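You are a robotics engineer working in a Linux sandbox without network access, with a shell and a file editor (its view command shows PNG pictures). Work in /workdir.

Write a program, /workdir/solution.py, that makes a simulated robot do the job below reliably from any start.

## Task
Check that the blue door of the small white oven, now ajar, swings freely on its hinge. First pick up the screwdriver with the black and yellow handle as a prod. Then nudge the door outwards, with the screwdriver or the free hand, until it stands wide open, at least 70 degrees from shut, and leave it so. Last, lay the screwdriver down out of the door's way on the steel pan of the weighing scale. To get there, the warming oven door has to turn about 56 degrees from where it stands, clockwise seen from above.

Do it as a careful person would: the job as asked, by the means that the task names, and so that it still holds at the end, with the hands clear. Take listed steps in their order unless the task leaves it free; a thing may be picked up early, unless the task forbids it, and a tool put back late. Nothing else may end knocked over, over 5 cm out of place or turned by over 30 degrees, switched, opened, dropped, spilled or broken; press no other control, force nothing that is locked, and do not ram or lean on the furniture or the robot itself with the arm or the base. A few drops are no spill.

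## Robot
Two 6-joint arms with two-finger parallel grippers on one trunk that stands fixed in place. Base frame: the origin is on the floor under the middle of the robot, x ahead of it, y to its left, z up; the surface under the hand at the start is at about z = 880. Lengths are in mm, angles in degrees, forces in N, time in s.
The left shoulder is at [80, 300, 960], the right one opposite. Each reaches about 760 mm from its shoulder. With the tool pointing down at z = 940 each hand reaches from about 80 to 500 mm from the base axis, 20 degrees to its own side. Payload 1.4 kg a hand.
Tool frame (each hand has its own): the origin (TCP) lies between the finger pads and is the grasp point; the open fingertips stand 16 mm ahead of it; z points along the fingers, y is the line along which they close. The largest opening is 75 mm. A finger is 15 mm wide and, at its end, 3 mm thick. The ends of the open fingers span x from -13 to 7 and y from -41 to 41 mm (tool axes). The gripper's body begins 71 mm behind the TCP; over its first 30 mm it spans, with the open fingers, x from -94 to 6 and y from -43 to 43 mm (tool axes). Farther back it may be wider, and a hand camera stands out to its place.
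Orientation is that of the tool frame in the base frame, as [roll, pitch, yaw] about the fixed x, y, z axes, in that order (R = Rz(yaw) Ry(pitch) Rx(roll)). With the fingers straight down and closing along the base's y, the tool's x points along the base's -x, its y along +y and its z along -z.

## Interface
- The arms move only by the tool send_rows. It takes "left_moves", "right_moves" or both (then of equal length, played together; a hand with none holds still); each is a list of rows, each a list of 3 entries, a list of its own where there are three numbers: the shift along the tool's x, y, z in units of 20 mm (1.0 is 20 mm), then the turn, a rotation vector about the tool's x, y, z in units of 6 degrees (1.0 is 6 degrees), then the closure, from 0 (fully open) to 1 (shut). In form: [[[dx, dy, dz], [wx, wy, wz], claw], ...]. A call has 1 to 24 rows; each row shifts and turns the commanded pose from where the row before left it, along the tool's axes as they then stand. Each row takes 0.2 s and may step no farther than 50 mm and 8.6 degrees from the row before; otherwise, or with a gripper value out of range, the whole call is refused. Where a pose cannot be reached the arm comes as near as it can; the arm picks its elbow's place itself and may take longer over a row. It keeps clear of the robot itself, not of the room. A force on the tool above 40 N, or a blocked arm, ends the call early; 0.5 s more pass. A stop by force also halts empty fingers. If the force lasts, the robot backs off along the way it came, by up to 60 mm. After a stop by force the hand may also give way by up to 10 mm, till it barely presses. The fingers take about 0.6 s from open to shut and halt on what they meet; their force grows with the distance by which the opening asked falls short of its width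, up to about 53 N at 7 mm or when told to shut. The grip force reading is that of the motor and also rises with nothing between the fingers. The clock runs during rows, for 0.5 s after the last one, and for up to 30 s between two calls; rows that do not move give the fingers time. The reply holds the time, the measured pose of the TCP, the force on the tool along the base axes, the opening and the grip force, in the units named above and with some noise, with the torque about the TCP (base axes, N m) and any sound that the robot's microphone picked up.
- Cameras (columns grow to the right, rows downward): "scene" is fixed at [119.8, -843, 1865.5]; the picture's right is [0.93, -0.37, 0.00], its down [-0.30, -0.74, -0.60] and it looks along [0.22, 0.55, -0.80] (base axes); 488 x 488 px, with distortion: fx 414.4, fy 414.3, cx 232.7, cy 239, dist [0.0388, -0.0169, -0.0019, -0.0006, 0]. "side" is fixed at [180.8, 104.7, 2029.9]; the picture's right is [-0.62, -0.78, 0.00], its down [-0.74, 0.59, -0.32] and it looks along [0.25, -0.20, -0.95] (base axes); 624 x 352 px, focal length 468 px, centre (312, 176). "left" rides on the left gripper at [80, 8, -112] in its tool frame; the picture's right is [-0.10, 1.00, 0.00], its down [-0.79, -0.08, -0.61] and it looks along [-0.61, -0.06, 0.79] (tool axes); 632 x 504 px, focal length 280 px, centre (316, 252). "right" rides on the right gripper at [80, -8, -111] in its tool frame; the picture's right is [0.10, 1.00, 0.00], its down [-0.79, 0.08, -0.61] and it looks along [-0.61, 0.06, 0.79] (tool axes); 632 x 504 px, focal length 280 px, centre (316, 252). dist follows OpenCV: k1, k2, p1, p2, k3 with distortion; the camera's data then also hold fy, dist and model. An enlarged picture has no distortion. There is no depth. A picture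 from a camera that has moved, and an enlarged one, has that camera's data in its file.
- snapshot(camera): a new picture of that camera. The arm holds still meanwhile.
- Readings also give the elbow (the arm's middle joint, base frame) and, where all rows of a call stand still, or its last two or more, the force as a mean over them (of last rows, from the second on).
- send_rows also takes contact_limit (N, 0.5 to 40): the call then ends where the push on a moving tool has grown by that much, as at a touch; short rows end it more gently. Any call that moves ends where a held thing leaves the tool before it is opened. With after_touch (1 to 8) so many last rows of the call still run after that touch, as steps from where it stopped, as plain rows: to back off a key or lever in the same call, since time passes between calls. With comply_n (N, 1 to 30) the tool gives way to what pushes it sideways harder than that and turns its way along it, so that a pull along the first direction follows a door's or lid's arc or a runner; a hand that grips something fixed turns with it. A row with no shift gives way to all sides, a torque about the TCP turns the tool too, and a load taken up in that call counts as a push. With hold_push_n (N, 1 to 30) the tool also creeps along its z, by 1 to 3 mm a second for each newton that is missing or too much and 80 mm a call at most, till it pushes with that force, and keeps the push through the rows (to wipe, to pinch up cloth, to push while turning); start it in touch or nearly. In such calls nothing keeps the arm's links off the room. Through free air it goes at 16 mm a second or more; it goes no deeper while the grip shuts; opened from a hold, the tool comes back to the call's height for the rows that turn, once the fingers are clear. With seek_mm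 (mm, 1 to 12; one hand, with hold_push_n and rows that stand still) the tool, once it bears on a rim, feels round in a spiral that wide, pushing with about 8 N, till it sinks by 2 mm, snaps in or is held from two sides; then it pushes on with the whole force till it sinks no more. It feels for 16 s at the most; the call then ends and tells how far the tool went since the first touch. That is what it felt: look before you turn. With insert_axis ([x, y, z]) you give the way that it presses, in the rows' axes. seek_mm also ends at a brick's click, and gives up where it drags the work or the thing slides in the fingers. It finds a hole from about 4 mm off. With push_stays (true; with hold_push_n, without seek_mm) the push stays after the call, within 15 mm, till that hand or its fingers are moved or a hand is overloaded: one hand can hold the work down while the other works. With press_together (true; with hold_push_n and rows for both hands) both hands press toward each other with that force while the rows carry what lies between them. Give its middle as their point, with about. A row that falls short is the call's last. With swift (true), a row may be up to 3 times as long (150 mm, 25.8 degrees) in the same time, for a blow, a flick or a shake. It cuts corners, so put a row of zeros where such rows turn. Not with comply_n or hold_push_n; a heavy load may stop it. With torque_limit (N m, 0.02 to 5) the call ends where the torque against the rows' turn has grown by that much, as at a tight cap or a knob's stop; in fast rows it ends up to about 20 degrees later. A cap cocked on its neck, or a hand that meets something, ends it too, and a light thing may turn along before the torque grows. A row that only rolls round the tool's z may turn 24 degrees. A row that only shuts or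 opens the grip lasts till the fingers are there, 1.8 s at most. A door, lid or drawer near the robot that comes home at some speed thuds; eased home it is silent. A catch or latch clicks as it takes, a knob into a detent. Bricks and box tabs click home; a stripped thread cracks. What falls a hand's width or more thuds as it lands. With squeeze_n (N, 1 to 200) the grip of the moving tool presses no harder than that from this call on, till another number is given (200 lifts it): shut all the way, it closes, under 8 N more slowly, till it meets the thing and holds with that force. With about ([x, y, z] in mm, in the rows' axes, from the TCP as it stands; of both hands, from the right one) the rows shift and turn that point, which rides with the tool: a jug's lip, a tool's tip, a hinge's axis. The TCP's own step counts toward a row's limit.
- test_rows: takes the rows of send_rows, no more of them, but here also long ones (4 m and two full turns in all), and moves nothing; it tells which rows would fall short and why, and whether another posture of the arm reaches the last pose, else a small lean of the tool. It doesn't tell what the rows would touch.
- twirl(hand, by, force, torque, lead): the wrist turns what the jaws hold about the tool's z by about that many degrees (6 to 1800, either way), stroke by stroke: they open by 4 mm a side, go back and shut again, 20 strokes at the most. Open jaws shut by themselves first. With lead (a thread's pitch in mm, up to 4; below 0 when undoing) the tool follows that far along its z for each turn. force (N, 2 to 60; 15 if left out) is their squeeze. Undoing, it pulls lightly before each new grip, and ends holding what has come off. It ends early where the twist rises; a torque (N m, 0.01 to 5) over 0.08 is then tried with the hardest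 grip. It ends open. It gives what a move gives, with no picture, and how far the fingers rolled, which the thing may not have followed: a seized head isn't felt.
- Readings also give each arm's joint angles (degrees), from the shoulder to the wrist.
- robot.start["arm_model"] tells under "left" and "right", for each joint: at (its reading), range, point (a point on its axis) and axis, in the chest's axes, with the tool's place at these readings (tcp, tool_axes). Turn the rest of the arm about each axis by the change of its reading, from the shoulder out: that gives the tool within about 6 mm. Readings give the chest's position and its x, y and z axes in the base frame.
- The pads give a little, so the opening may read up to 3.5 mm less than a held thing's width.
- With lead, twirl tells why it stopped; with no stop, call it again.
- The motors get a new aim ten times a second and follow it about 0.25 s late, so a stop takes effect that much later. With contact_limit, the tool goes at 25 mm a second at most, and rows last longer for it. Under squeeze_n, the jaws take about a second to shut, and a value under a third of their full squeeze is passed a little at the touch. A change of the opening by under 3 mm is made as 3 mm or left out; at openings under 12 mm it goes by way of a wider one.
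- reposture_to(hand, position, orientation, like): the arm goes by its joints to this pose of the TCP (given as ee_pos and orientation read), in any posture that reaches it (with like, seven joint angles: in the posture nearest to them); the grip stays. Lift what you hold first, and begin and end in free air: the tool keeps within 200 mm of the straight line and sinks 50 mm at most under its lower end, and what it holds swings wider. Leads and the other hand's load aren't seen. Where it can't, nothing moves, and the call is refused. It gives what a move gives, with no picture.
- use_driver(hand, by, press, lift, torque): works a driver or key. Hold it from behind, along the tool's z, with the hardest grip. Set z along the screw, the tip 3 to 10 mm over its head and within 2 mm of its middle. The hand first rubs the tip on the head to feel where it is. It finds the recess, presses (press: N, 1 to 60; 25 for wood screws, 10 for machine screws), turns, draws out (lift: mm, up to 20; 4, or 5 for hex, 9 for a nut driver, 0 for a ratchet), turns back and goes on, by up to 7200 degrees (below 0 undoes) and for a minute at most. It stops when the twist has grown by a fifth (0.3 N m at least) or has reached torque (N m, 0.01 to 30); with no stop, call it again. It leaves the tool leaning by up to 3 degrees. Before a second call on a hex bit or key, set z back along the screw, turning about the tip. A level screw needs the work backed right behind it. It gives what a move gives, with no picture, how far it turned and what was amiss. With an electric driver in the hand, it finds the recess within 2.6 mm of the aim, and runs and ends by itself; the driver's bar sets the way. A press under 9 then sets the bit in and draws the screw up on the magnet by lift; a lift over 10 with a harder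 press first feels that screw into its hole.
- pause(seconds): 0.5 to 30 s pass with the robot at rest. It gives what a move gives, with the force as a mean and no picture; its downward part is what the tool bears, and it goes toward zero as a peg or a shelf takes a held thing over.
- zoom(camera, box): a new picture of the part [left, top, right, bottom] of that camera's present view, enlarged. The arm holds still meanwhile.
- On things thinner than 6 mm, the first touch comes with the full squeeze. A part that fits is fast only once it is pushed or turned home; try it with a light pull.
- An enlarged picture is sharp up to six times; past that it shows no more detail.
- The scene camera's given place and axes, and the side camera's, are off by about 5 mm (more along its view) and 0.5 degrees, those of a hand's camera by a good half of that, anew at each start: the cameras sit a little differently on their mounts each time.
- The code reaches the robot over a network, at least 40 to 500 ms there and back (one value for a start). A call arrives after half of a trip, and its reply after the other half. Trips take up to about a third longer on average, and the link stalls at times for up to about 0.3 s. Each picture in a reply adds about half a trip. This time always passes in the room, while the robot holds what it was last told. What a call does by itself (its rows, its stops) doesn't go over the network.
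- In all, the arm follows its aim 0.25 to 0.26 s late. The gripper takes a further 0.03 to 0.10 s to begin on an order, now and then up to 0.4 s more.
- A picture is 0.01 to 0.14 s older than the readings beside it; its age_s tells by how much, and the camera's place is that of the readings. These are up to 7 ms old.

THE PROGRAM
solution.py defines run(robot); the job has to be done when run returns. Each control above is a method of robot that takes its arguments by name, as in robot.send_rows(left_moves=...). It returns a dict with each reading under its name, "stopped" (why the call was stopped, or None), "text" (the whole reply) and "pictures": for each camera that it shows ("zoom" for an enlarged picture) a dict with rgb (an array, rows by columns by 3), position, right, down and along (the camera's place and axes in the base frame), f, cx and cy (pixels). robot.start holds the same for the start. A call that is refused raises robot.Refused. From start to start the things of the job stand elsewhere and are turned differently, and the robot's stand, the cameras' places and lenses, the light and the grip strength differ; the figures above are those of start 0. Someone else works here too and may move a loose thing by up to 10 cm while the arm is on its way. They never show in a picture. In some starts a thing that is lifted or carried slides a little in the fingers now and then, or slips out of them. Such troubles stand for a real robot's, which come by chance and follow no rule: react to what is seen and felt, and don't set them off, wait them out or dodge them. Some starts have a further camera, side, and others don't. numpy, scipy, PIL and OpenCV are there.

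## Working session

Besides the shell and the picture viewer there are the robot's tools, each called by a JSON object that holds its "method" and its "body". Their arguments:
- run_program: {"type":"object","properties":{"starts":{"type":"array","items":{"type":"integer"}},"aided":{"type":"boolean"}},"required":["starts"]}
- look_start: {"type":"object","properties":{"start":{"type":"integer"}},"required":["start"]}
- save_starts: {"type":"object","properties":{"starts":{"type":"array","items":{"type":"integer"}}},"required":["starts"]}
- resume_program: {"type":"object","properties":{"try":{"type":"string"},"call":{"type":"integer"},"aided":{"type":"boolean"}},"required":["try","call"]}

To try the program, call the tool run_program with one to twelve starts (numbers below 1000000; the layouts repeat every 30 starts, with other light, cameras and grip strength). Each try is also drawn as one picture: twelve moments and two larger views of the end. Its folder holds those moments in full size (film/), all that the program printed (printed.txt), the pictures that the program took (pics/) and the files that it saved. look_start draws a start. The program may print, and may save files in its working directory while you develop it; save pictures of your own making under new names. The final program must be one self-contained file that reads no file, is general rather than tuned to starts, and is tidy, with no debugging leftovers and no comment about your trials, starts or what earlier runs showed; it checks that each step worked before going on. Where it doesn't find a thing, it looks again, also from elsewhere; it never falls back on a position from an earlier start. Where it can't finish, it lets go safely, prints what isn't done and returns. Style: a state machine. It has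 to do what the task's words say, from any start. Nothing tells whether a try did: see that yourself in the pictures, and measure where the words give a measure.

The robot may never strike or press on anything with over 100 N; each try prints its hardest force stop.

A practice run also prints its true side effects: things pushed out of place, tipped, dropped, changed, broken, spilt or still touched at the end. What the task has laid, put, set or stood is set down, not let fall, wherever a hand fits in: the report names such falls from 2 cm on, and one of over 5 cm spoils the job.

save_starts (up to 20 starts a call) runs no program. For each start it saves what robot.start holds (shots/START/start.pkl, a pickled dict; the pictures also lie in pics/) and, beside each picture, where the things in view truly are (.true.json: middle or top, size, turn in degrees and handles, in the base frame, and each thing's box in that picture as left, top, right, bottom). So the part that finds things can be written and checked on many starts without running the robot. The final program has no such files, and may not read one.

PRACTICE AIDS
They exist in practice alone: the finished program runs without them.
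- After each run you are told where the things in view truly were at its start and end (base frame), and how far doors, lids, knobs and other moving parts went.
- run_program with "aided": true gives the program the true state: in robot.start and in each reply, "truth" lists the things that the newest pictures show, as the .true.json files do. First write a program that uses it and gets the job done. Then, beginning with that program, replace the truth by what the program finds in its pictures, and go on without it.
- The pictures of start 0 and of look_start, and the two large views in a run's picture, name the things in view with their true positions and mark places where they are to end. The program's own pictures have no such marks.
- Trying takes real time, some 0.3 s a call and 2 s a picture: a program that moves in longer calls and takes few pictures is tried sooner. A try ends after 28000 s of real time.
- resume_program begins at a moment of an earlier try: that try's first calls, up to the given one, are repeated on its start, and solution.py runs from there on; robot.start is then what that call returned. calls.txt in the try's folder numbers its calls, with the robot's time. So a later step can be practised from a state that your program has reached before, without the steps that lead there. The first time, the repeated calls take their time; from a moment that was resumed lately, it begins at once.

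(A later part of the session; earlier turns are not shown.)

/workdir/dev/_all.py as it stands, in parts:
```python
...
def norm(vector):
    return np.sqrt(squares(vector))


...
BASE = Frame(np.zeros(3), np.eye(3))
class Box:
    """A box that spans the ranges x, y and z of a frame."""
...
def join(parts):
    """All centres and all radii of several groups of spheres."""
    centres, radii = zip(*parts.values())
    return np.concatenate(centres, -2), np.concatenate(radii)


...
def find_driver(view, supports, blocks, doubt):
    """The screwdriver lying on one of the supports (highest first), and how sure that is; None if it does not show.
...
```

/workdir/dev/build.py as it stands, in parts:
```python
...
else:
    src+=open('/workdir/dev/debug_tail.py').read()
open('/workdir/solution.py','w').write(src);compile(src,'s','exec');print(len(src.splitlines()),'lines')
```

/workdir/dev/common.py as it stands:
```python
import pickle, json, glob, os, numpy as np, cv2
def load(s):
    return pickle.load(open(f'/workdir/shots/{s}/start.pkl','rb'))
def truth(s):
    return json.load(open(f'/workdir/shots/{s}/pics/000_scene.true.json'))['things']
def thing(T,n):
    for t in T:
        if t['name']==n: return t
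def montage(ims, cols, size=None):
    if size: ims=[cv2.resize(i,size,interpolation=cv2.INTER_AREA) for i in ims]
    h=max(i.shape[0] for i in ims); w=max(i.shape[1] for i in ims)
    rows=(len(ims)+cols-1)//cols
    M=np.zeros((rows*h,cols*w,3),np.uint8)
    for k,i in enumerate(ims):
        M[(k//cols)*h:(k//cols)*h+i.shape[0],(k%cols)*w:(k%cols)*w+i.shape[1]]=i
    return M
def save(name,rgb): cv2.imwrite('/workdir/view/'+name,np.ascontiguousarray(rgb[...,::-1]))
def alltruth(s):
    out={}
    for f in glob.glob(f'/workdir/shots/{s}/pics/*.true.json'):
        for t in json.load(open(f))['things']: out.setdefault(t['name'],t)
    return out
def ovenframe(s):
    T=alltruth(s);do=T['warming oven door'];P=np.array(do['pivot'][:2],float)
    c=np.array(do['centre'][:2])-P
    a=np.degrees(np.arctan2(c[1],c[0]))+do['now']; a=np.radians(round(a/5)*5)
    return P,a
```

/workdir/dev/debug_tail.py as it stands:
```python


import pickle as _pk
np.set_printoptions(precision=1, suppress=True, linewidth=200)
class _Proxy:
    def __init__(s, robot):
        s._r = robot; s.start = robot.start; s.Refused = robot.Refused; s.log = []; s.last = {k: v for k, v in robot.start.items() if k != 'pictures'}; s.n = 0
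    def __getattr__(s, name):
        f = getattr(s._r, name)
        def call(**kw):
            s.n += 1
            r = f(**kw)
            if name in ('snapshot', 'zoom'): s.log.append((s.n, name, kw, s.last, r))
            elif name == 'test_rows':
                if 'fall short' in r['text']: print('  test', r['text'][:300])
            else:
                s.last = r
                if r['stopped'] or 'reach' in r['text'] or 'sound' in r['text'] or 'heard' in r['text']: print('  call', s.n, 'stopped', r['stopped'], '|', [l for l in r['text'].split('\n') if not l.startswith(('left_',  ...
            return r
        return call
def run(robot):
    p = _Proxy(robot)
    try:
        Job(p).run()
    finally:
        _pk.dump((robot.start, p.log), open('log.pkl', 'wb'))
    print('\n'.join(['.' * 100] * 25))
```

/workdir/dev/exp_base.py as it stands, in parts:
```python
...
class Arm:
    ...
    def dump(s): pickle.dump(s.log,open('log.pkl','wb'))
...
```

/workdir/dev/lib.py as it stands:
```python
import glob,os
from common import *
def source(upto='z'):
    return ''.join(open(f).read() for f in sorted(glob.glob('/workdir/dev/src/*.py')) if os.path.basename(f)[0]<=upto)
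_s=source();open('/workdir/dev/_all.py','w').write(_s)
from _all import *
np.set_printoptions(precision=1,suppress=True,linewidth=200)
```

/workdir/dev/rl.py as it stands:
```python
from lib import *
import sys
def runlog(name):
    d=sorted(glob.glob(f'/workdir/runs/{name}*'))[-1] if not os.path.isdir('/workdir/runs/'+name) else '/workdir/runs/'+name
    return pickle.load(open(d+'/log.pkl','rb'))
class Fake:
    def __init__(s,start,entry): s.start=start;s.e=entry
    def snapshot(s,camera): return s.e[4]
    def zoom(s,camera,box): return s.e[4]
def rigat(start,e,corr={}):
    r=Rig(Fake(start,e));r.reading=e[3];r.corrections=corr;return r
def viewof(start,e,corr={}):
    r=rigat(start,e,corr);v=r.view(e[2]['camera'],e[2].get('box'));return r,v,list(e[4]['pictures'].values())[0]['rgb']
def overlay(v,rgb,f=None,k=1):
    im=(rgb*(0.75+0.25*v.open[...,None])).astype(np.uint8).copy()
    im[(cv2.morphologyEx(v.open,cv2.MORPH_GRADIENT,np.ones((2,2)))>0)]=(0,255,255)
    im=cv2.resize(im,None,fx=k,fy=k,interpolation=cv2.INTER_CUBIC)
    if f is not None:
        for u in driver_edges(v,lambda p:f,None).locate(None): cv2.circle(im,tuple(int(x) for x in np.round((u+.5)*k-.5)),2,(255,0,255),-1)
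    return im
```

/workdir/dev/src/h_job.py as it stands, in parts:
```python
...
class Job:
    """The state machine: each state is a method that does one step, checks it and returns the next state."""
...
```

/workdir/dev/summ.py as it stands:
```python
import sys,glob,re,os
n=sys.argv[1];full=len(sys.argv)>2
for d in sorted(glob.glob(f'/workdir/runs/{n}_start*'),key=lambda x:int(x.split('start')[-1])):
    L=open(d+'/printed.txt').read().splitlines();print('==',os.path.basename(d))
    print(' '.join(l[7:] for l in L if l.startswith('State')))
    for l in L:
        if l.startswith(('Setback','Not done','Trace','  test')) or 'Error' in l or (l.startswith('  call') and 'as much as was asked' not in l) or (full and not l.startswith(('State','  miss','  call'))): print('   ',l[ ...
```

```bash
cd /workdir/dev; python3 - <<'EOF'
p='debug_tail.py';s=open(p).read()
s=s[:s.index('def run(robot)')]+'''def run(robot):
    import contextlib, io
    p = _Proxy(robot); out = io.StringIO()
    try:
        with contextlib.redirect_stdout(out):
            Job(p).run()
    finally:
        _pk.dump((robot.start, p.log), open('log.pkl', 'wb'))
        open('debug.txt', 'w').write(out.getvalue())
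        L = out.getvalue().splitlines()
        print(' '.join(l[7:] for l in L if l.startswith('State'))[:600])
        print('\\n'.join(l[:160] for l in L if l.startswith(('Setback', 'Not done')))[:700])
'''
open(p,'w').write(s)
s=open('summ.py').read().replace("open(d+'/printed.txt')","open(d+('/debug.txt' if os.path.exists(d+'/debug.txt') else '/printed.txt'))").replace("glob.glob(f'/workdir/runs/{n}_start*')","glob.glob(f'/workdir/runs/{n}'+('' if 'start' in n else '_start*'))").replace("'  miss','  call'","'  miss','  call','....'")
open('summ.py','w').write(s)
EOF
python3 summ.py 006_start0 f;python3 summ.py 006_start12 f; python3 summ.py 006_start22 f;  python3 summ.py 006_start5 f | head -60
```

```text
== 006_start0
survey assess choose reach aim choose reach aim recover withdraw survey assess choose reach aim recover withdraw survey assess choose reach aim recover withdraw survey assess choose reach aim recover withdraw survey assess choose reach aim grasp check_grip line_up push check_door check_grip lay withdraw survey assess report
      scale (array([ 261.6, -615.7,    0. ]), np.float64(-135.0981682217537))
      found [(array([ 491. , -364.3,  895.5]), 4.8), (array([ 489.7, -364.8,  895.5]), 4.8)]
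      pick 1.2 right 62.81428571428572 [-5.  -1.1  8.6] [-1.  -0.   0.2] [-0.2  0.1 -1. ] False
      hand found (array([ 572.6, -311.5,  894.7]), 3.2)
      seen (array([82.8, 53.4, -0.8]), array([ 0.4, -0.2,  0.1]))
      pick 4.3 right 48.81428571428572 [-5.  -2.5 10. ] [ 0.9  0.1 -0.5] [-0.5  0.2 -0.8] False
      hand found (array([ 575.9, -308.8,  894.5]), 3.3)
      seen (array([ 3.3,  2.7, -1. ]), array([ 2.1, -0.9, -0.8]))
      hand found None
      seen None
    Setback: the screwdriver is not under the hand
      door 29.942308968721917 30.01548578354528
      scale (array([ 261.7, -615.5,    0. ]), np.float64(-135.0711911523887))
      found [(array([ 570.8, -311.1,  895.5]), 4.7), (array([ 569.3, -310.2,  895.5]), 5.0)]
      pick 4.0 right 48.81428571428572 [-5.  -2.5 10. ] [ 0.9  0.1 -0.5] [-0.5  0.2 -0.8] False
      hand found (array([ 574.7, -311.5,  896.8]), 3.6)
      seen (array([ 5.3, -1.4,  1.3]), array([ 1.7, -0.8,  0.7]))
      hand found None
      seen None
    Setback: the screwdriver is not under the hand
      door 29.94009938077842 29.942308968721917
      scale (array([ 261.6, -615.6,    0. ]), np.float64(-135.08907881564883))
      found [(array([ 570.7, -311.2,  895.5]), 4.7), (array([ 569.4, -310.2,  895.5]), 5.0)]
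      pick 4.0 right 48.81428571428572 [-5.  -2.5 10. ] [ 0.9  0.1 -0.5] [-0.5  0.2 -0.8] False
      hand found (array([ 574.8, -311.1,  897.2]), 3.6)
      seen (array([ 5.4, -0.9,  1.7]), array([ 1.9, -0.9,  0.8]))
      hand found None
      seen None
    Setback: the screwdriver is not under the hand
      door 29.949250803307798 29.94009938077842
      scale (array([ 261.7, -615.6,    0. ]), np.float64(-135.07733465587862))
      found [(array([ 570.9, -311. ,  895.5]), 4.7), (array([ 569.3, -310.3,  895.5]), 5.0)]
      pick 4.0 right 48.81428571428572 [-5.  -2.5 10. ] [ 0.9  0.1 -0.5] [-0.5  0.2 -0.8] False
      hand found (array([ 574.5, -311.6,  897.4]), 3.6)
      seen (array([ 5.2, -1.3,  1.9]), array([ 1.8, -0.8,  0.7]))
      hand found None
      seen None
    Setback: the screwdriver is not under the hand
      door 29.941878935765498 29.949250803307798
      scale (array([ 261.7, -615.6,    0. ]), np.float64(-135.08871466443523))
      found [(array([ 570.8, -311.2,  895.5]), 4.7), (array([ 569.3, -310.3,  895.5]), 5.0)]
      pick 4.0 right 48.81428571428572 [-5.  -2.5 10. ] [ 0.9  0.1 -0.5] [-0.5  0.2 -0.8] False
      hand found (array([ 574.2, -311.8,  897.4]), 3.7)
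      seen (array([ 4.9, -1.5,  1.9]), array([ 1.6, -0.7,  0.9]))
      hand found (array([ 572.7, -311.4,  896.2]), 3.2)
      seen (array([-1.5,  0.4, -1.2]), array([-0.4,  0.2, -0. ]))
      grip 33.3 53.1 [2.6, -1.5, 3.0] [ 0.2 -0.9 -1.2]
      load fit [-12.   0.   0.   6.   0.] [-6.1 -1.2 -1.2  0.9  2.2] 0.6 45 1.5
      prod 10.5 [  2.   17.8 127.2 -82.5 132.7  39.6] [ 32.6  50.2  91.4 -75.9 153.4  42.4] [  21.7  291.4 1022.5   85.9  286.6  945.1]
      load fit [-4.  3.  0.  6.  0.] [ 2.9  1.4  3.3  4.6 -0.7] 0.29 41 1.24
      door 86.5161887562708 85.78008471611489
      scale (array([ 261.5, -615.5,    0. ]), np.float64(-135.0752236825147))
      load fit [0. 0. 0. 6. 0.] [ 4.5 -0.4  2.   3.4  0.2] 0.33 42 1.28
      door 86.50145747127841 86.5161887562708
      scale (array([ 261.5, -615.7,    0. ]), np.float64(-135.15353604804514))
      load fit [0. 0. 0. 6. 0.] [ 5.2 -1.6 -0.4  3.4 -0.9] 0.42 38 2.04
      touch True [-1.9 -1.4  8.7] [-1.7, 2.2, -0.1]
      touch False [-0.9 -3.1  7.3] [1.9, -0.6, 9.3]
      door 86.5149765210087 86.50145747127841
      scale (array([ 261.6, -615.6,    0. ]), np.float64(-135.1145852280127))
      found [(array([ 289.6, -629.1,  945.4]), 4.3), (array([ 290.4, -629.3,  945.5]), 4.1)]
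    Done: the door stands 87 degrees from shut
    Done: the screwdriver lies on the pan
== 006_start12
survey assess choose reach aim choose reach aim grasp recover check_door check_grip line_up push check_door check_grip lay withdraw survey assess report
      scale (array([ 303.8, -596.9,    0. ]), np.float64(-136.4783247287955))
      found [(array([ 472. , -258.1,  895.5]), 4.6), (array([ 472.4, -256.2,  895.4]), 4.1)]
      pick 0.2 right 62.81428571428572 [-5.  -0.   3.9] [ 0.9  0.  -0.3] [-0.3  0.  -0.9] False
      hand found (array([ 542.9, -299.3,  890.9]), 3.7)
      seen (array([ 70.9, -41.2,  -4.6]), array([-0.1,  0. ,  5.6]))
      pick 1.6 right 62.81428571428572 [-5.  -1.1  8.6] [-1.  -0.   0.2] [-0.2  0.1 -1. ] False
      hand found (array([ 534. , -312.1,  874.6]), 4.6)
      seen (array([ -9. , -12.8, -20.9]), array([-1.7,  0.6,  2.1]))
      hand found (array([ 535.6, -311.7,  875.1]), 4.2)
      seen (array([1.6, 0.4, 0.5]), array([-0.2,  0.1, -0. ]))
      grip 29.6 52.8 [-2.6, -1.6, 11.2] [-8.3  1.5  9.2]
    Setback: the hand did not arrive
      door 29.80295517224714 29.905585222178985
      scale (array([ 303.9, -597.1,    0. ]), np.float64(-136.35732133140166))
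      load fit [-4. -3.  8.  6.  0.] [-2.4 -7.4  1.5  7.7 -3.1] 0.64 45 2.48
      prod 1.5 [ 12.6  29.6 111.7 -20.8 142.9 -56. ] [ 35.3  54.4  65.1  -8.3 137.8 -39.5] [  20.9  290.1  946.7   85.9  290.1 1027.5]
      load fit [ -4.   0. -12.  -6.   0.] [-1.5 -2.  -3.7 -1.6 -2.6] 0.73 45 1.82
      door None 84.51861620865046
      scale (array([ 304.1, -597. ,    0. ]), np.float64(-136.36542814454467))
      load fit [ 0.  0. -8.  6.  0.] [ 1.4 -1.6 -1.4  0.3 -2. ] 0.7 43 2.32
      door None 84.51861620865046
      scale (array([ 304.2, -597.2,    0. ]), np.float64(-136.4217243570694))
      load fit [4. 0. 8. 0. 0.] [ 1.1  2.6  4.6  0.5 -2. ] 0.79 43 2.0
      touch True [-0.3 -1.1 -8.9] [0.3, -0.9, -1.2]
      door None 84.51861620865046
      scale (array([ 304. , -597.2,    0. ]), np.float64(-136.422952122457))
      found [(array([ 345.5, -569.6,  945.5]), 3.8), (array([ 343.1, -568. ,  945.4]), 3.1)]
    Done: the door stands 85 degrees from shut
    Done: the screwdriver lies on the pan
== 006_start22
survey assess choose reach aim grasp recover withdraw survey assess choose reach aim grasp check_grip line_up push check_door check_grip lay withdraw survey assess report
      scale (array([ 361.1, -676.6,    0. ]), np.float64(-135.13686067272553))
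      found [(array([ 532.1, -423.7,  895.4]), 3.4), (array([ 530.9, -423.9,  895.5]), 4.9)]
      pick 4.1 right 62.99487179487179 [-24.    0.    4.5] [1.  0.2 0.2] [ 0.2  0.  -1. ] True
      hand found (array([ 533. , -421.4,  891.3]), 3.8)
      seen (array([ 2.1,  2.5, -4.2]), array([-0.2,  0.3, -4.1]))
      hand found (array([ 534.5, -420.3,  893.1]), 3.5)
      seen (array([1.5, 1.1, 1.8]), array([-0.5,  0.8,  0.3]))
      grip 34.2 56.7 [-2.9, 1.6, 0.6] [ 0.5 -1.2 -0.7]
      call 12 stopped stopped in row 6 (right hand): the held thing left the tool; the commanded pose is now the measured one | ["right joints allow a turn about the tool's z of: [0.0, -60.0]", 'stopped in row 6 (right hand): the held
    Setback: stopped in row 6 (right hand): the held thing left the tool; the commanded pose is now the measured one
      door 30.099389531717144 30.07331070957274
      scale (array([ 361. , -676.7,    0. ]), np.float64(-135.02056718775987))
      found [(array([ 526. , -421.9,  895.5]), 3.8), (array([ 523.9, -423. ,  895.5]), 5.0)]
      pick 3.0 right 62.99487179487179 [-24.   0.   6.] [0.9 0.  0.3] [ 0.3  0.  -0.9] False
      hand found (array([ 526.5, -422.3,  890. ]), 4.0)
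      seen (array([ 2.6,  0.7, -5.5]), array([ 0.1, -0.2, -3.8]))
      hand found (array([ 528.8, -419.3,  891.9]), 3.7)
      seen (array([2.2, 3. , 1.9]), array([ 0.6, -0.8, -0.1]))
      call 25 stopped None | ['right hand out of reach, approached as far as the arm can: row 2 (row 2: joint 6 at its end (1 is at the shoulder); short by 8.0 mm and 1.0 degrees)', "right joints allow a turn about the tool's z of: [0
      call 26 stopped None | ['right hand out of reach, approached as far as the arm can: row 4 (row 4: joint 6 at its end (1 is at the shoulder); short by 7.0 mm and 1.0 degrees)', "right joints allow a turn about the tool's z of: [0
      grip 32.8 57.6 [0.0, -1.9, 1.3] [-2.2 -4.5  6.7]
      load fit [ 4. -3. -4.  0.  0.] [ 5.4  4.9 -2.6 -0.1 -2.4] 0.77 47 2.13
      prod 4.6 [-16.4  -2.8 117.9  -0.5  91.8  72.1] [ 25.4  20.2  95.7   7.2 125.7  93.3] [ 21.2 289.2 976.   85.9 257.7 945.4]
      load fit [-4.  3.  4.  0.  0.] [-0.8  3.1  3.1 -0.3 -0.6] 0.78 45 2.24
      door 84.73619425527245 85.46535863936562
      scale (array([ 361. , -676.7,    0. ]), np.float64(-135.02398827931594))
      load fit [-4.  0.  0.  0.  0.] [-0.1 -0.3 -1.1 -0.1 -0.9] 0.73 45 2.3
      door 84.72553276207145 84.73619425527245
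      scale (array([ 360.2, -677.5,    0. ]), np.float64(-135.17261908600207))
      load fit [-4.  0.  8.  0.  0.] [-1.9  0.6  1.4  0.1 -1.1] 0.77 47 2.57
      touch True [-1.7 -2.7  6.9] [-4.8, 3.4, -1.8]
      door 84.73441521477032 84.72553276207145
      scale (array([ 361. , -676.7,    0. ]), np.float64(-135.03372682958695))
      found [(array([ 362.5, -633.1,  945.5]), 4.0), (array([ 362.9, -633.3,  945.4]), 4.9)]
    Done: the door stands 85 degrees from shut
    Done: the screwdriver lies on the pan
== 006_start5
survey assess choose reach aim choose reach aim recover withdraw survey assess choose reach aim recover withdraw survey assess choose reach aim grasp recover withdraw survey assess choose reach aim choose reach aim grasp recover withdraw survey assess choose reach aim choose reach aim recover withdraw survey assess choose reach aim recover withdraw survey assess choose reach aim recover withdraw survey assess choose reach aim recover withdraw survey assess choose reach aim recover withdraw survey assess choose reach aim recover withdraw survey assess choose reach aim recover withdraw survey assess choose reach aim recover withdraw survey assess choose reach aim give_up
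      scale (array([ 734.3, -262. ,    0. ]), np.float64(-89.85067228788242))
      found [(array([623.3, 155.1, 895.5]), 3.6), (array([622.5, 151.7, 895.5]), 4.4)]
      pick 11.2 left 23.0 [90.  -5.1  8.8] [ 0.9  0.2 -0.3] [-0.3  0.5 -0.8] True
      hand found (array([622.9, 145.9, 903.1]), 2.7)
      seen (array([ 0.4, -5.8,  7.6]), array([ 2. , -0.5, -3.9]))
      hand found (array([637.2, 165.2, 893.9]), 2.5)
      seen (array([14.3, 19.3, -9.2]), array([ 0.8, -0.3, -1.9]))
      pick 11.4 left 23.0 [110.   -5.1   8.8] [ 0.9  0.3 -0.4] [-0.5  0.4 -0.8] True
      hand found (array([626. , 148.3, 898.7]), 2.9)
      seen (array([-11.3, -16.9,   3.2]), array([ 0. , -0. , -0.9]))
      hand found None
      seen None
    Setback: the screwdriver is not under the hand
      door 30.10587036950923 30.095104372024686
      scale (array([ 734.2, -261.9,    0. ]), np.float64(-89.88674256066692))
      found [(array([622.9, 155.1, 895.6]), 3.5), (array([622.6, 151.8, 895.5]), 4.5)]
      pick 11.2 left 23.0 [90.  -5.1  8.8] [ 0.9  0.2 -0.3] [-0.3  0.5 -0.8] True
      hand found None
      seen None
    Setback: the screwdriver is not under the hand
      door 30.124563494729827 30.10587036950923
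      scale (array([ 734.2, -262. ,    0. ]), np.float64(-89.89868487349091))
      found [(array([622.7, 155.2, 895.6]), 3.5), (array([622.7, 152. , 895.5]), 4.5)]
      pick 11.2 left 23.0 [90.  -5.1  8.8] [ 0.9  0.2 -0.3] [-0.3  0.5 -0.8] True
      hand found (array([623.2, 145.7, 901.9]), 3.0)
      seen (array([ 0.6, -6.3,  6.4]), array([ 1.7, -0.5, -4. ]))
      hand found (array([621.7, 142.3, 902.9]), 3.2)
      seen (array([-1.6, -3.4,  1. ]), array([-0.1,  0. , -0.8]))
      grip 0.0 41.6 [-3.5, 0.4, 0.2] [ 0.4 -0.   2.7]
    Setback: the fingers have missed the screwdriver
      door 30.116594516540992 30.124563494729827
      scale (array([ 734.2, -261.9,    0. ]), np.float64(-89.88514907858921))
      found [(array([623.2, 155.1, 895.5]), 3.5), (array([622.5, 151.8, 895.5]), 4.5)]
      pick 11.2 left 23.0 [90.  -5.1  8.8] [ 0.9  0.2 -0.3] [-0.3  0.5 -0.8] True
      hand found (array([621.8, 144.6, 904.4]), 3.1)
      seen (array([-0.7, -7.2,  8.9]), array([ 1. , -0.3, -4.2]))
      hand found (array([631.7, 158.7, 898.3]), 2.4)
      seen (array([10. , 14.1, -6.1]), array([ 1.6, -0.5,  2.3]))
      pick 11.2 left 23.0 [110.   -5.1   8.8] [ 0.9  0.2 -0.3] [-0.3  0.5 -0.8] True
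      hand found (array([622.4, 142.1, 903. ]), 2.5)
      seen (array([ -9.4, -16.6,   7.5]), array([ 1.8, -0.5, -2.4]))
      hand found (array([624.2, 143.7, 901.9]), 3.4)
      seen (array([ 1.8,  1.6, -1.1]), array([ 1.7, -0.5,  0.9]))
      grip 4.7 55.2 [-2.6, 0.5, -0.1] [-1.  -1.1 -1.3]
      call 71 stopped stopped in row 6 (left hand): the held thing left the tool; the commanded pose is now the measured one | ["left joints allow a turn about the tool's z of: [30.0, -10.0]", 'stopped in row 6 (left hand): the held t
    Setback: stopped in row 6 (left hand): the held thing left the tool; the commanded pose is now the measured one
      door 30.10892999534311 30.116594516540992
      scale (array([ 734.2, -261.9,    0. ]), np.float64(-89.88868256425717))
      found [(array([616.4, 158.1, 895.5]), 3.5), (array([616.1, 155.1, 895.5]), 4.5)]
      pick 11.2 left 23.0 [90.  -5.1  8.8] [ 0.9  0.2 -0.3] [-0.3  0.5 -0.8] True
      hand found (array([564.6, 100.7, 900.4]), 3.1)
      seen (array([-51.6, -54.3,   4.9]), array([ 1.3, -0.3, -6.3]))
      pick 7.0 left 49.2 [-14.4  -2.    8.4] [ 0.7  0.  -0.7] [-0.7  0.3 -0.6] True
      hand found None
      seen None
    Setback: the screwdriver is not under the hand
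      door 30.123874818266 30.10892999534311
      scale (array([ 734.2, -261.9,    0. ]), np.float64(-89.89735848786025))
```

```bash
cd /workdir/dev; cat > hv.py <<'EOF'
from rl import *
# hv.py run:idx run:idx ... (idx among hand pictures)
ims=[];B=[Box(BASE,(-2e3,2e3),(-2e3,2e3),(0,930)) ,Box(BASE,(-2e3,2e3),(-2e3,2e3),(0,880))][1:]
for a in sys.argv[1:]:
    n,ii=a.split(':');st,log=runlog(n);H=[e for e in log if e[2]['camera'] in('left','right')]
    for i in ii.split(','):
        r,v,rgb=viewof(st,H[int(i)]);f=find_driver(v,B,[],(10,4));print(n,i,H[int(i)][0],f and (f[0].origin,round(f[1],1)))
        ims.append(overlay(v,rgb,f and f[0])[:420,80:560])
save('m.png',montage(ims,3))
EOF
python3 hv.py 006_start0:1,2 006_start12:1,2 006_start5:1,3; grep -n -B3 -A3 "did not arrive" ../runs/006_start12/printed.txt | cut -c1-250
```

```text
006_start0 1 11 (array([ 575.9, -308.8,  894.5]), 3.3)
006_start0 2 13 None
006_start12 1 11 (array([ 534. , -312.1,  874.6]), 4.6)
006_start12 2 13 (array([ 535.6, -311.7,  875.1]), 4.2)
006_start5 1 13 (array([637.2, 165.2, 893.9]), 2.5)
006_start5 3 22 None
25-  miss [ 0.3 -1.5 11.9] [-0.9  1.2 -0. ] F [-4.9, -1.2, 10.7] w 63.1 t 23.4
26-  grip 29.6 52.8 [-2.6, -1.6, 11.2] [-8.3  1.5  9.2]
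27-  miss [  3.6  -1.5 -30.4] [ 0.2 -2.3  0.2] F [-4.5, -0.2, -2.0] w 29.6 t 26.6
28:Setback: the hand did not arrive
29-State: recover
30-State: check_door
31-  door 29.80295517224714 29.905585222178985
```

View /workdir/view/m.png

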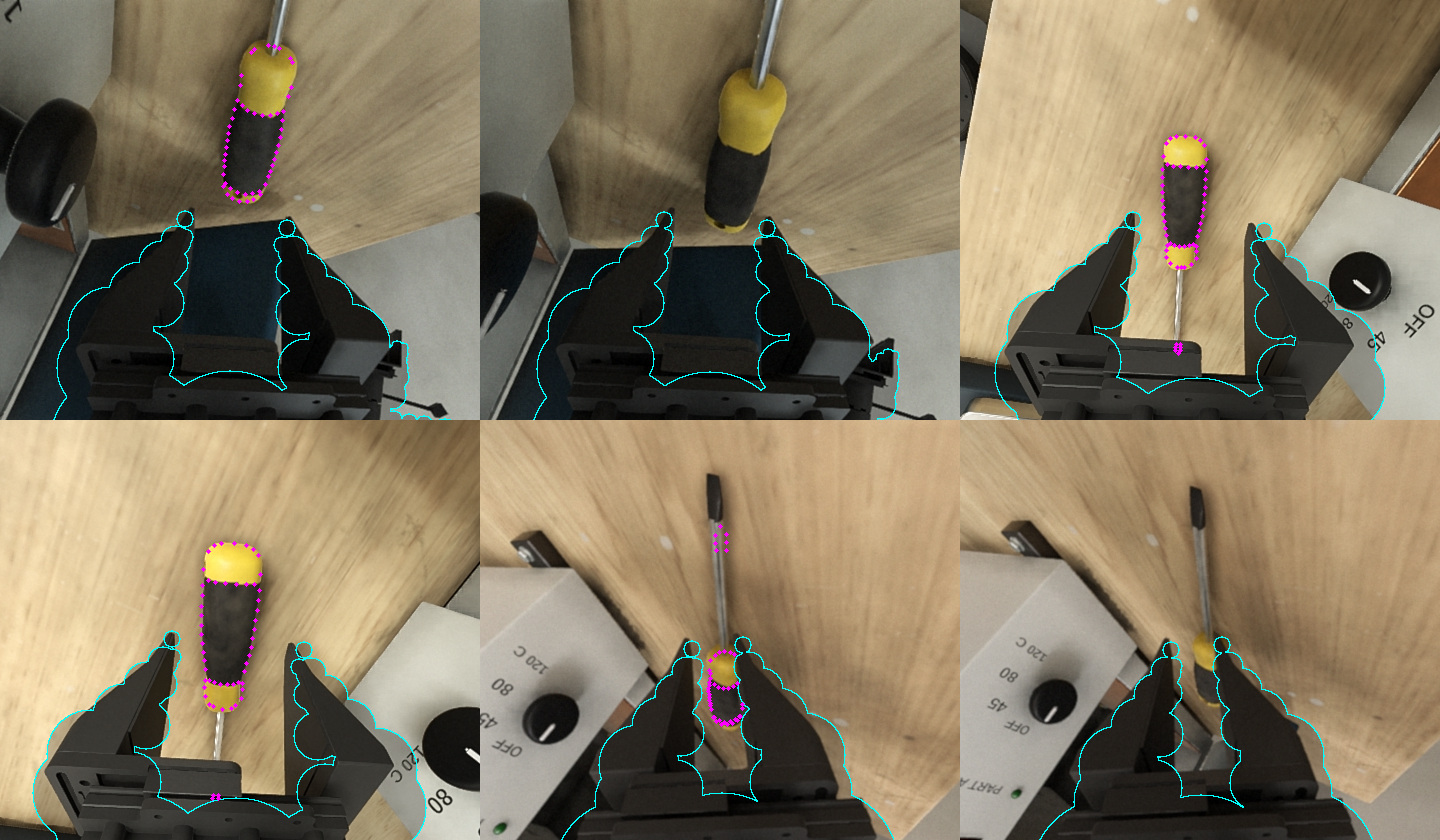

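```bash
cd /workdir/dev; python3 - <<'EOF'
from common import *
for s in range(40):
    T=alltruth(s);d=load(s);sd=T['flat screwdriver'];print(s,sd['size'],sd['foot_top_z'],sd['tilt'],round(float(np.linalg.norm(np.array(sd['handles'][0])-sd['centre'])),1),T['parts scale']['size'],'f',d['pictures']['right']['f'],d['pictures']['right']['rgb'].shape[:2],'dist' in d['pictures']['right'],list(d['pictures']))
EOF
```

```text
0 [214.0, 34.0, 31.0] [880.0, 911.0] 0 60.5 [360.0, 300.0, 50.0] f 279.6 (504, 632) False ['scene', 'right', 'left', 'side']
1 [214.0, 34.0, 31.0] [880.0, 911.0] 0 60.5 [360.0, 300.0, 50.0] f 279.6 (504, 632) False ['scene', 'right', 'left', 'side']
2 [214.0, 34.0, 31.0] [880.0, 911.0] 0 60.8 [360.0, 300.0, 50.0] f 279.6 (504, 632) False ['scene', 'right', 'left', 'side']
3 [214.0, 34.0, 31.0] [880.0, 911.0] 0 59.7 [360.0, 300.0, 50.0] f 279.6 (504, 632) False ['scene', 'right', 'left', 'side']
4 [214.0, 34.0, 31.0] [880.0, 911.0] 0 60.1 [360.0, 300.0, 50.0] f 279.6 (504, 632) False ['scene', 'right', 'left', 'side']
5 [214.0, 34.0, 31.0] [880.0, 911.0] 0 59.9 [360.0, 300.0, 50.0] f 279.6 (504, 632) False ['scene', 'right', 'left', 'side']
6 [214.0, 34.0, 31.0] [880.0, 911.0] 0 59.7 [360.0, 300.0, 50.0] f 279.6 (504, 632) False ['scene', 'right', 'left', 'side']
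7 [214.0, 34.0, 31.0] [880.0, 911.0] 0 60.1 [360.0, 300.0, 50.0] f 279.6 (504, 632) False ['scene', 'right', 'left', 'side']
8 [214.0, 34.0, 31.0] [880.0, 911.0] 0 60.1 [360.0, 300.0, 50.0] f 279.6 (504, 632) False ['scene', 'right', 'left', 'side']
9 [214.0, 34.0, 31.0] [880.0, 911.0] 0 60.0 [360.0, 300.0, 50.0] f 279.6 (504, 632) False ['scene', 'right', 'left', 'side']
10 [214.0, 34.0, 31.0] [880.0, 911.0] 0 60.4 [360.0, 300.0, 50.0] f 279.6 (504, 632) False ['scene', 'right', 'left', 'side']
11 [214.0, 34.0, 31.0] [880.0, 911.0] 0 60.2 [360.0, 300.0, 50.0] f 279.6 (504, 632) False ['scene', 'right', 'left', 'side']
12 [214.0, 34.0, 31.0] [880.0, 911.0] 0 60.4 [360.0, 300.0, 50.0] f 279.6 (504, 632) False ['scene', 'right', 'left', 'side']
13 [214.0, 34.0, 31.0] [880.0, 911.0] 0 60.3 [360.0, 300.0, 50.0] f 279.6 (504, 632) False ['scene', 'right', 'left', 'side']
14 [214.0, 34.0, 31.0] [880.0, 911.0] 0 60.0 [360.0, 300.0, 50.0] f 279.6 (504, 632) False ['scene', 'right', 'left', 'side']
15 [214.0, 34.0, 31.0] [880.0, 911.0] 0 60.4 [360.0, 300.0, 50.0] f 279.6 (504, 632) False ['scene', 'right', 'left', 'side']
16 [214.0, 34.0, 31.0] [880.0, 911.0] 0 60.2 [360.0, 300.0, 50.0] f 279.6 (504, 632) False ['scene', 'right', 'left', 'side']
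17 [214.0, 34.0, 31.0] [880.0, 911.0] 0 60.4 [360.0, 300.0, 50.0] f 279.6 (504, 632) False ['scene', 'right', 'left', 'side']
18 [214.0, 34.0, 31.0] [880.0, 911.0] 0 60.0 [360.0, 300.0, 50.0] f 279.6 (504, 632) False ['scene', 'right', 'left', 'side']
19 [214.0, 34.0, 31.0] [880.0, 911.0] 0 60.4 [360.0, 300.0, 50.0] f 279.6 (504, 632) False ['scene', 'right', 'left', 'side']
20 [214.0, 34.0, 31.0] [880.0, 911.0] 0 59.8 [360.0, 300.0, 50.0] f 279.6 (504, 632) False ['scene', 'right', 'left', 'side']
21 [214.0, 34.0, 31.0] [880.0, 911.0] 0 60.4 [360.0, 300.0, 50.0] f 279.6 (504, 632) False ['scene', 'right', 'left', 'side']
22 [214.0, 34.0, 31.0] [880.0, 911.0] 0 60.7 [360.0, 300.0, 50.0] f 279.6 (504, 632) False ['scene', 'right', 'left', 'side']
23 [214.0, 34.0, 31.0] [880.0, 911.0] 0 60.2 [360.0, 300.0, 50.0] f 279.6 (504, 632) False ['scene', 'right', 'left', 'side']
24 [214.0, 34.0, 31.0] [880.0, 911.0] 0 60.9 [360.0, 300.0, 50.0] f 279.6 (504, 632) False ['scene', 'right', 'left', 'side']
25 [214.0, 34.0, 31.0] [880.0, 911.0] 0 60.4 [360.0, 300.0, 50.0] f 279.6 (504, 632) False ['scene', 'right', 'left', 'side']
26 [214.0, 34.0, 31.0] [880.0, 911.0] 0 60.9 [360.0, 300.0, 50.0] f 279.6 (504, 632) False ['scene', 'right', 'left', 'side']
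27 [214.0, 34.0, 31.0] [880.0, 911.0] 0 60.4 [360.0, 300.0, 50.0] f 279.6 (504, 632) False ['scene', 'right', 'left', 'side']
28 [214.0, 34.0, 31.0] [880.0, 911.0] 0 60.2 [360.0, 300.0, 50.0] f 279.6 (504, 632) False ['scene', 'right', 'left', 'side']
29 [214.0, 34.0, 31.0] [880.0, 911.0] 0 59.8 [360.0, 300.0, 50.0] f 279.6 (504, 632) False ['scene', 'right', 'left', 'side']
30 [214.0, 34.0, 31.0] [880.0, 911.0] 0 60.5 [360.0, 300.0, 50.0] f 279.6 (504, 632) False ['scene', 'right', 'left', 'side']
31 [214.0, 34.0, 31.0] [880.0, 911.0] 0 60.5 [360.0, 300.0, 50.0] f 279.6 (504, 632) False ['scene', 'right', 'left', 'side']
32 [214.0, 34.0, 31.0] [880.0, 911.0] 0 60.8 [360.0, 300.0, 50.0] f 279.6 (504, 632) False ['scene', 'right', 'left', 'side']
33 [214.0, 34.0, 31.0] [880.0, 911.0] 0 59.7 [360.0, 300.0, 50.0] f 279.6 (504, 632) False ['scene', 'right', 'left', 'side']
34 [214.0, 34.0, 31.0] [880.0, 911.0] 0 60.1 [360.0, 300.0, 50.0] f 279.6 (504, 632) False ['scene', 'right', 'left', 'side']
35 [214.0, 34.0, 31.0] [880.0, 911.0] 0 59.9 [360.0, 300.0, 50.0] f 279.6 (504, 632) False ['scene', 'right', 'left', 'side']
36 [214.0, 34.0, 31.0] [880.0, 911.0] 0 59.7 [360.0, 300.0, 50.0] f 279.6 (504, 632) False ['scene', 'right', 'left', 'side']
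37 [214.0, 34.0, 31.0] [880.0, 911.0] 0 60.1 [360.0, 300.0, 50.0] f 279.6 (504, 632) False ['scene', 'right', 'left', 'side']
38 [214.0, 34.0, 31.0] [880.0, 911.0] 0 60.1 [360.0, 300.0, 50.0] f 279.6 (504, 632) False ['scene', 'right', 'left', 'side']
39 [214.0, 34.0, 31.0] [880.0, 911.0] 0 60.0 [360.0, 300.0, 50.0] f 279.6 (504, 632) False ['scene', 'right', 'left', 'side']
```

```bash
cd /workdir/dev; grep -v "^State\|\.\.\.\." ../runs/006_start12/printed.txt | cut -c1-150 | sed -n 3,60p
```

```text
  pick 0.2 right 62.81428571428572 [-5.  -0.   3.9] [ 0.9  0.  -0.3] [-0.3  0.  -0.9] False
  miss [-1.8 -0.5  4.1] [ 0.4  0.2 -0.1] F [-8.9, 1.2, -4.0] w 63.1 t 7.7
  hand found (array([ 542.9, -299.3,  890.9]), 3.7)
  seen (array([ 70.9, -41.2,  -4.6]), array([-0.1,  0. ,  5.6]))
  pick 1.6 right 62.81428571428572 [-5.  -1.1  8.6] [-1.  -0.   0.2] [-0.2  0.1 -1. ] False
  miss [ 0.4  2.2 -2.2] [-0.6  0.1 -0.6] F [-8.1, 0.7, -2.7] w 63.1 t 14.1
  miss [-2.  -0.   0.7] [ 0.3 -0.1  0.2] F [-7.8, 2.2, -2.4] w 63.1 t 17.5
  hand found (array([ 534. , -312.1,  874.6]), 4.6)
  seen (array([ -9. , -12.8, -20.9]), array([-1.7,  0.6,  2.1]))
  miss [3.8 0.2 5.6] [-0.6  0.2  0.7] F [2.0, -0.1, 1.9] w 63.1 t 19.8
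  hand found (array([ 535.6, -311.7,  875.1]), 4.2)
  seen (array([1.6, 0.4, 0.5]), array([-0.2,  0.1, -0. ]))
  miss [ 0.4 -1.3 12.7] [-0.4  0.7 -0.1] F [2.7, -2.3, 8.7] w 63.1 t 22.2
  miss [ 0.3 -1.5 11.9] [-0.9  1.2 -0. ] F [-4.9, -1.2, 10.7] w 63.1 t 23.4
  grip 29.6 52.8 [-2.6, -1.6, 11.2] [-8.3  1.5  9.2]
  miss [  3.6  -1.5 -30.4] [ 0.2 -2.3  0.2] F [-4.5, -0.2, -2.0] w 29.6 t 26.6
Setback: the hand did not arrive
  door 29.80295517224714 29.905585222178985
  scale (array([ 303.9, -597.1,    0. ]), np.float64(-136.35732133140166))
  load fit [-4. -3.  8.  6.  0.] [-2.4 -7.4  1.5  7.7 -3.1] 0.64 45 2.48
  prod 1.5 [ 12.6  29.6 111.7 -20.8 142.9 -56. ] [ 35.3  54.4  65.1  -8.3 137.8 -39.5] [  20.9  290.1  946.7   85.9  290.1 1027.5]
  miss [-0.4 -0.2 -6.5] [ 0.6  1.4 -0.3] F [-2.4, -0.8, -1.7] w 29.6 t 33.5
  miss [2.9 1.7 8.6] [ 0.8 -0.9  0.7] F [0.0, 0.0, 1.3] w 29.6 t 38.3
  load fit [ -4.   0. -12.  -6.   0.] [-1.5 -2.  -3.7 -1.6 -2.6] 0.73 45 1.82
  miss [-2.6 -8.3 -4.8] [ 0.4  1.1 -1.6] F [-3.3, -2.8, 0.0] w 29.3 t 45.5
  miss [ 1.7 -1.4  6.9] [0.9 0.2 0.7] F [3.5, 2.4, -0.4] w 29.3 t 52.8
  miss [  1.4   9.  -11.1] [-1.6 -1.2 -0.9] F [-1.5, -1.4, -1.9] w 29.3 t 54.2
  door None 84.51861620865046
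  scale (array([ 304.1, -597. ,    0. ]), np.float64(-136.36542814454467))
  load fit [ 0.  0. -8.  6.  0.] [ 1.4 -1.6 -1.4  0.3 -2. ] 0.7 43 2.32
  miss [-3.7  1.5 -1.8] [-0.3  0.2  0.9] F [4.0, 0.5, -0.7] w 29.3 t 60.1
  miss [-2.4  0.8  2.5] [-1.1 -0.1 -0.2] F [-6.7, 3.2, -4.5] w 29.3 t 63.9
  miss [ 0.6  0.  -0.8] [ 0.2 -0.   0.1] F [-0.1, 1.1, -1.3] w 29.3 t 67.6
  door None 84.51861620865046
  scale (array([ 304.2, -597.2,    0. ]), np.float64(-136.4217243570694))
  load fit [4. 0. 8. 0. 0.] [ 1.1  2.6  4.6  0.5 -2. ] 0.79 43 2.0
  miss [ 0.5 -0.6 -3.5] [0.8 0.7 0.8] F [1.2, -4.4, -0.1] w 29.3 t 69.6
  call 39 stopped stopped in row 8 (right hand): the force on the tool changed by as much as was asked; the commanded pose now lies on the row's line,
  touch True [-0.3 -1.1 -8.9] [0.3, -0.9, -1.2]
  miss [ 1.5  3.7 -3.9] [ 0.  -0.1 -0.3] F [2.1, -1.6, -1.7] w 53.2 t 74.5
  miss [ 0.  -0.9  1.2] [ 0.5 -0.2  0.4] F [-0.9, -1.6, -2.4] w 53.2 t 79.2
  miss [-2.  -1.2 -3.7] [ 0.2  0.3 -0.2] F [1.1, 0.3, -1.5] w 53.2 t 83.4
  door None 84.51861620865046
  scale (array([ 304. , -597.2,    0. ]), np.float64(-136.422952122457))
  found [(array([ 345.5, -569.6,  945.5]), 3.8), (array([ 343.1, -568. ,  945.4]), 3.1)]
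Done: the door stands 85 degrees from shut
Done: the screwdriver lies on the pan
```

```bash
cd /workdir && wc -l dev/src/*.py && cat dev/build.py && cat dev/debug_tail.py
```

```text
  153 dev/src/a_geometry.py
  111 dev/src/b_arm.py
   63 dev/src/c_things.py
  147 dev/src/d_views.py
  287 dev/src/e_finders.py
  319 dev/src/f_planning.py
  104 dev/src/g_rig.py
  339 dev/src/h_job.py
 1523 total
import sys,glob,re
src=''.join(open(f).read() for f in sorted(glob.glob('/workdir/dev/src/*.py')))
if len(sys.argv)>1 and sys.argv[1]=='final':
    src=''.join(l for l in src.splitlines(True) if not l.rstrip().endswith('# DEBUG'))
else:
    src+=open('/workdir/dev/debug_tail.py').read()
open('/workdir/solution.py','w').write(src);compile(src,'s','exec');print(len(src.splitlines()),'lines')


import pickle as _pk
np.set_printoptions(precision=1, suppress=True, linewidth=200)
class _Proxy:
    def __init__(s, robot):
        s._r = robot; s.start = robot.start; s.Refused = robot.Refused; s.log = []; s.last = {k: v for k, v in robot.start.items() if k != 'pictures'}; s.n = 0
    def __getattr__(s, name):
        f = getattr(s._r, name)
        def call(**kw):
            s.n += 1
            r = f(**kw)
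            if name in ('snapshot', 'zoom'): s.log.append((s.n, name, kw, s.last, r))
            elif name == 'test_rows':
                if 'fall short' in r['text']: print('  test', r['text'][:300])
            else:
                s.last = r
                if r['stopped'] or 'reach' in r['text'] or 'sound' in r['text'] or 'heard' in r['text']: print('  call', s.n, 'stopped', r['stopped'], '|', [l for l in r['text'].split('\n') if not l.startswith(('left_', 'right_', 'chest', 't:'))])
            return r
        return call
def run(robot):
    import contextlib, io
    p = _Proxy(robot); out = io.StringIO()
    try:
        with contextlib.redirect_stdout(out):
            Job(p).run()
    finally:
        _pk.dump((robot.start, p.log), open('log.pkl', 'wb'))
        open('debug.txt', 'w').write(out.getvalue())
        L = out.getvalue().splitlines()
        print(' '.join(l[7:] for l in L if l.startswith('State'))[:600])
        print('\n'.join(l[:160] for l in L if l.startswith(('Setback', 'Not done')))[:700])
```

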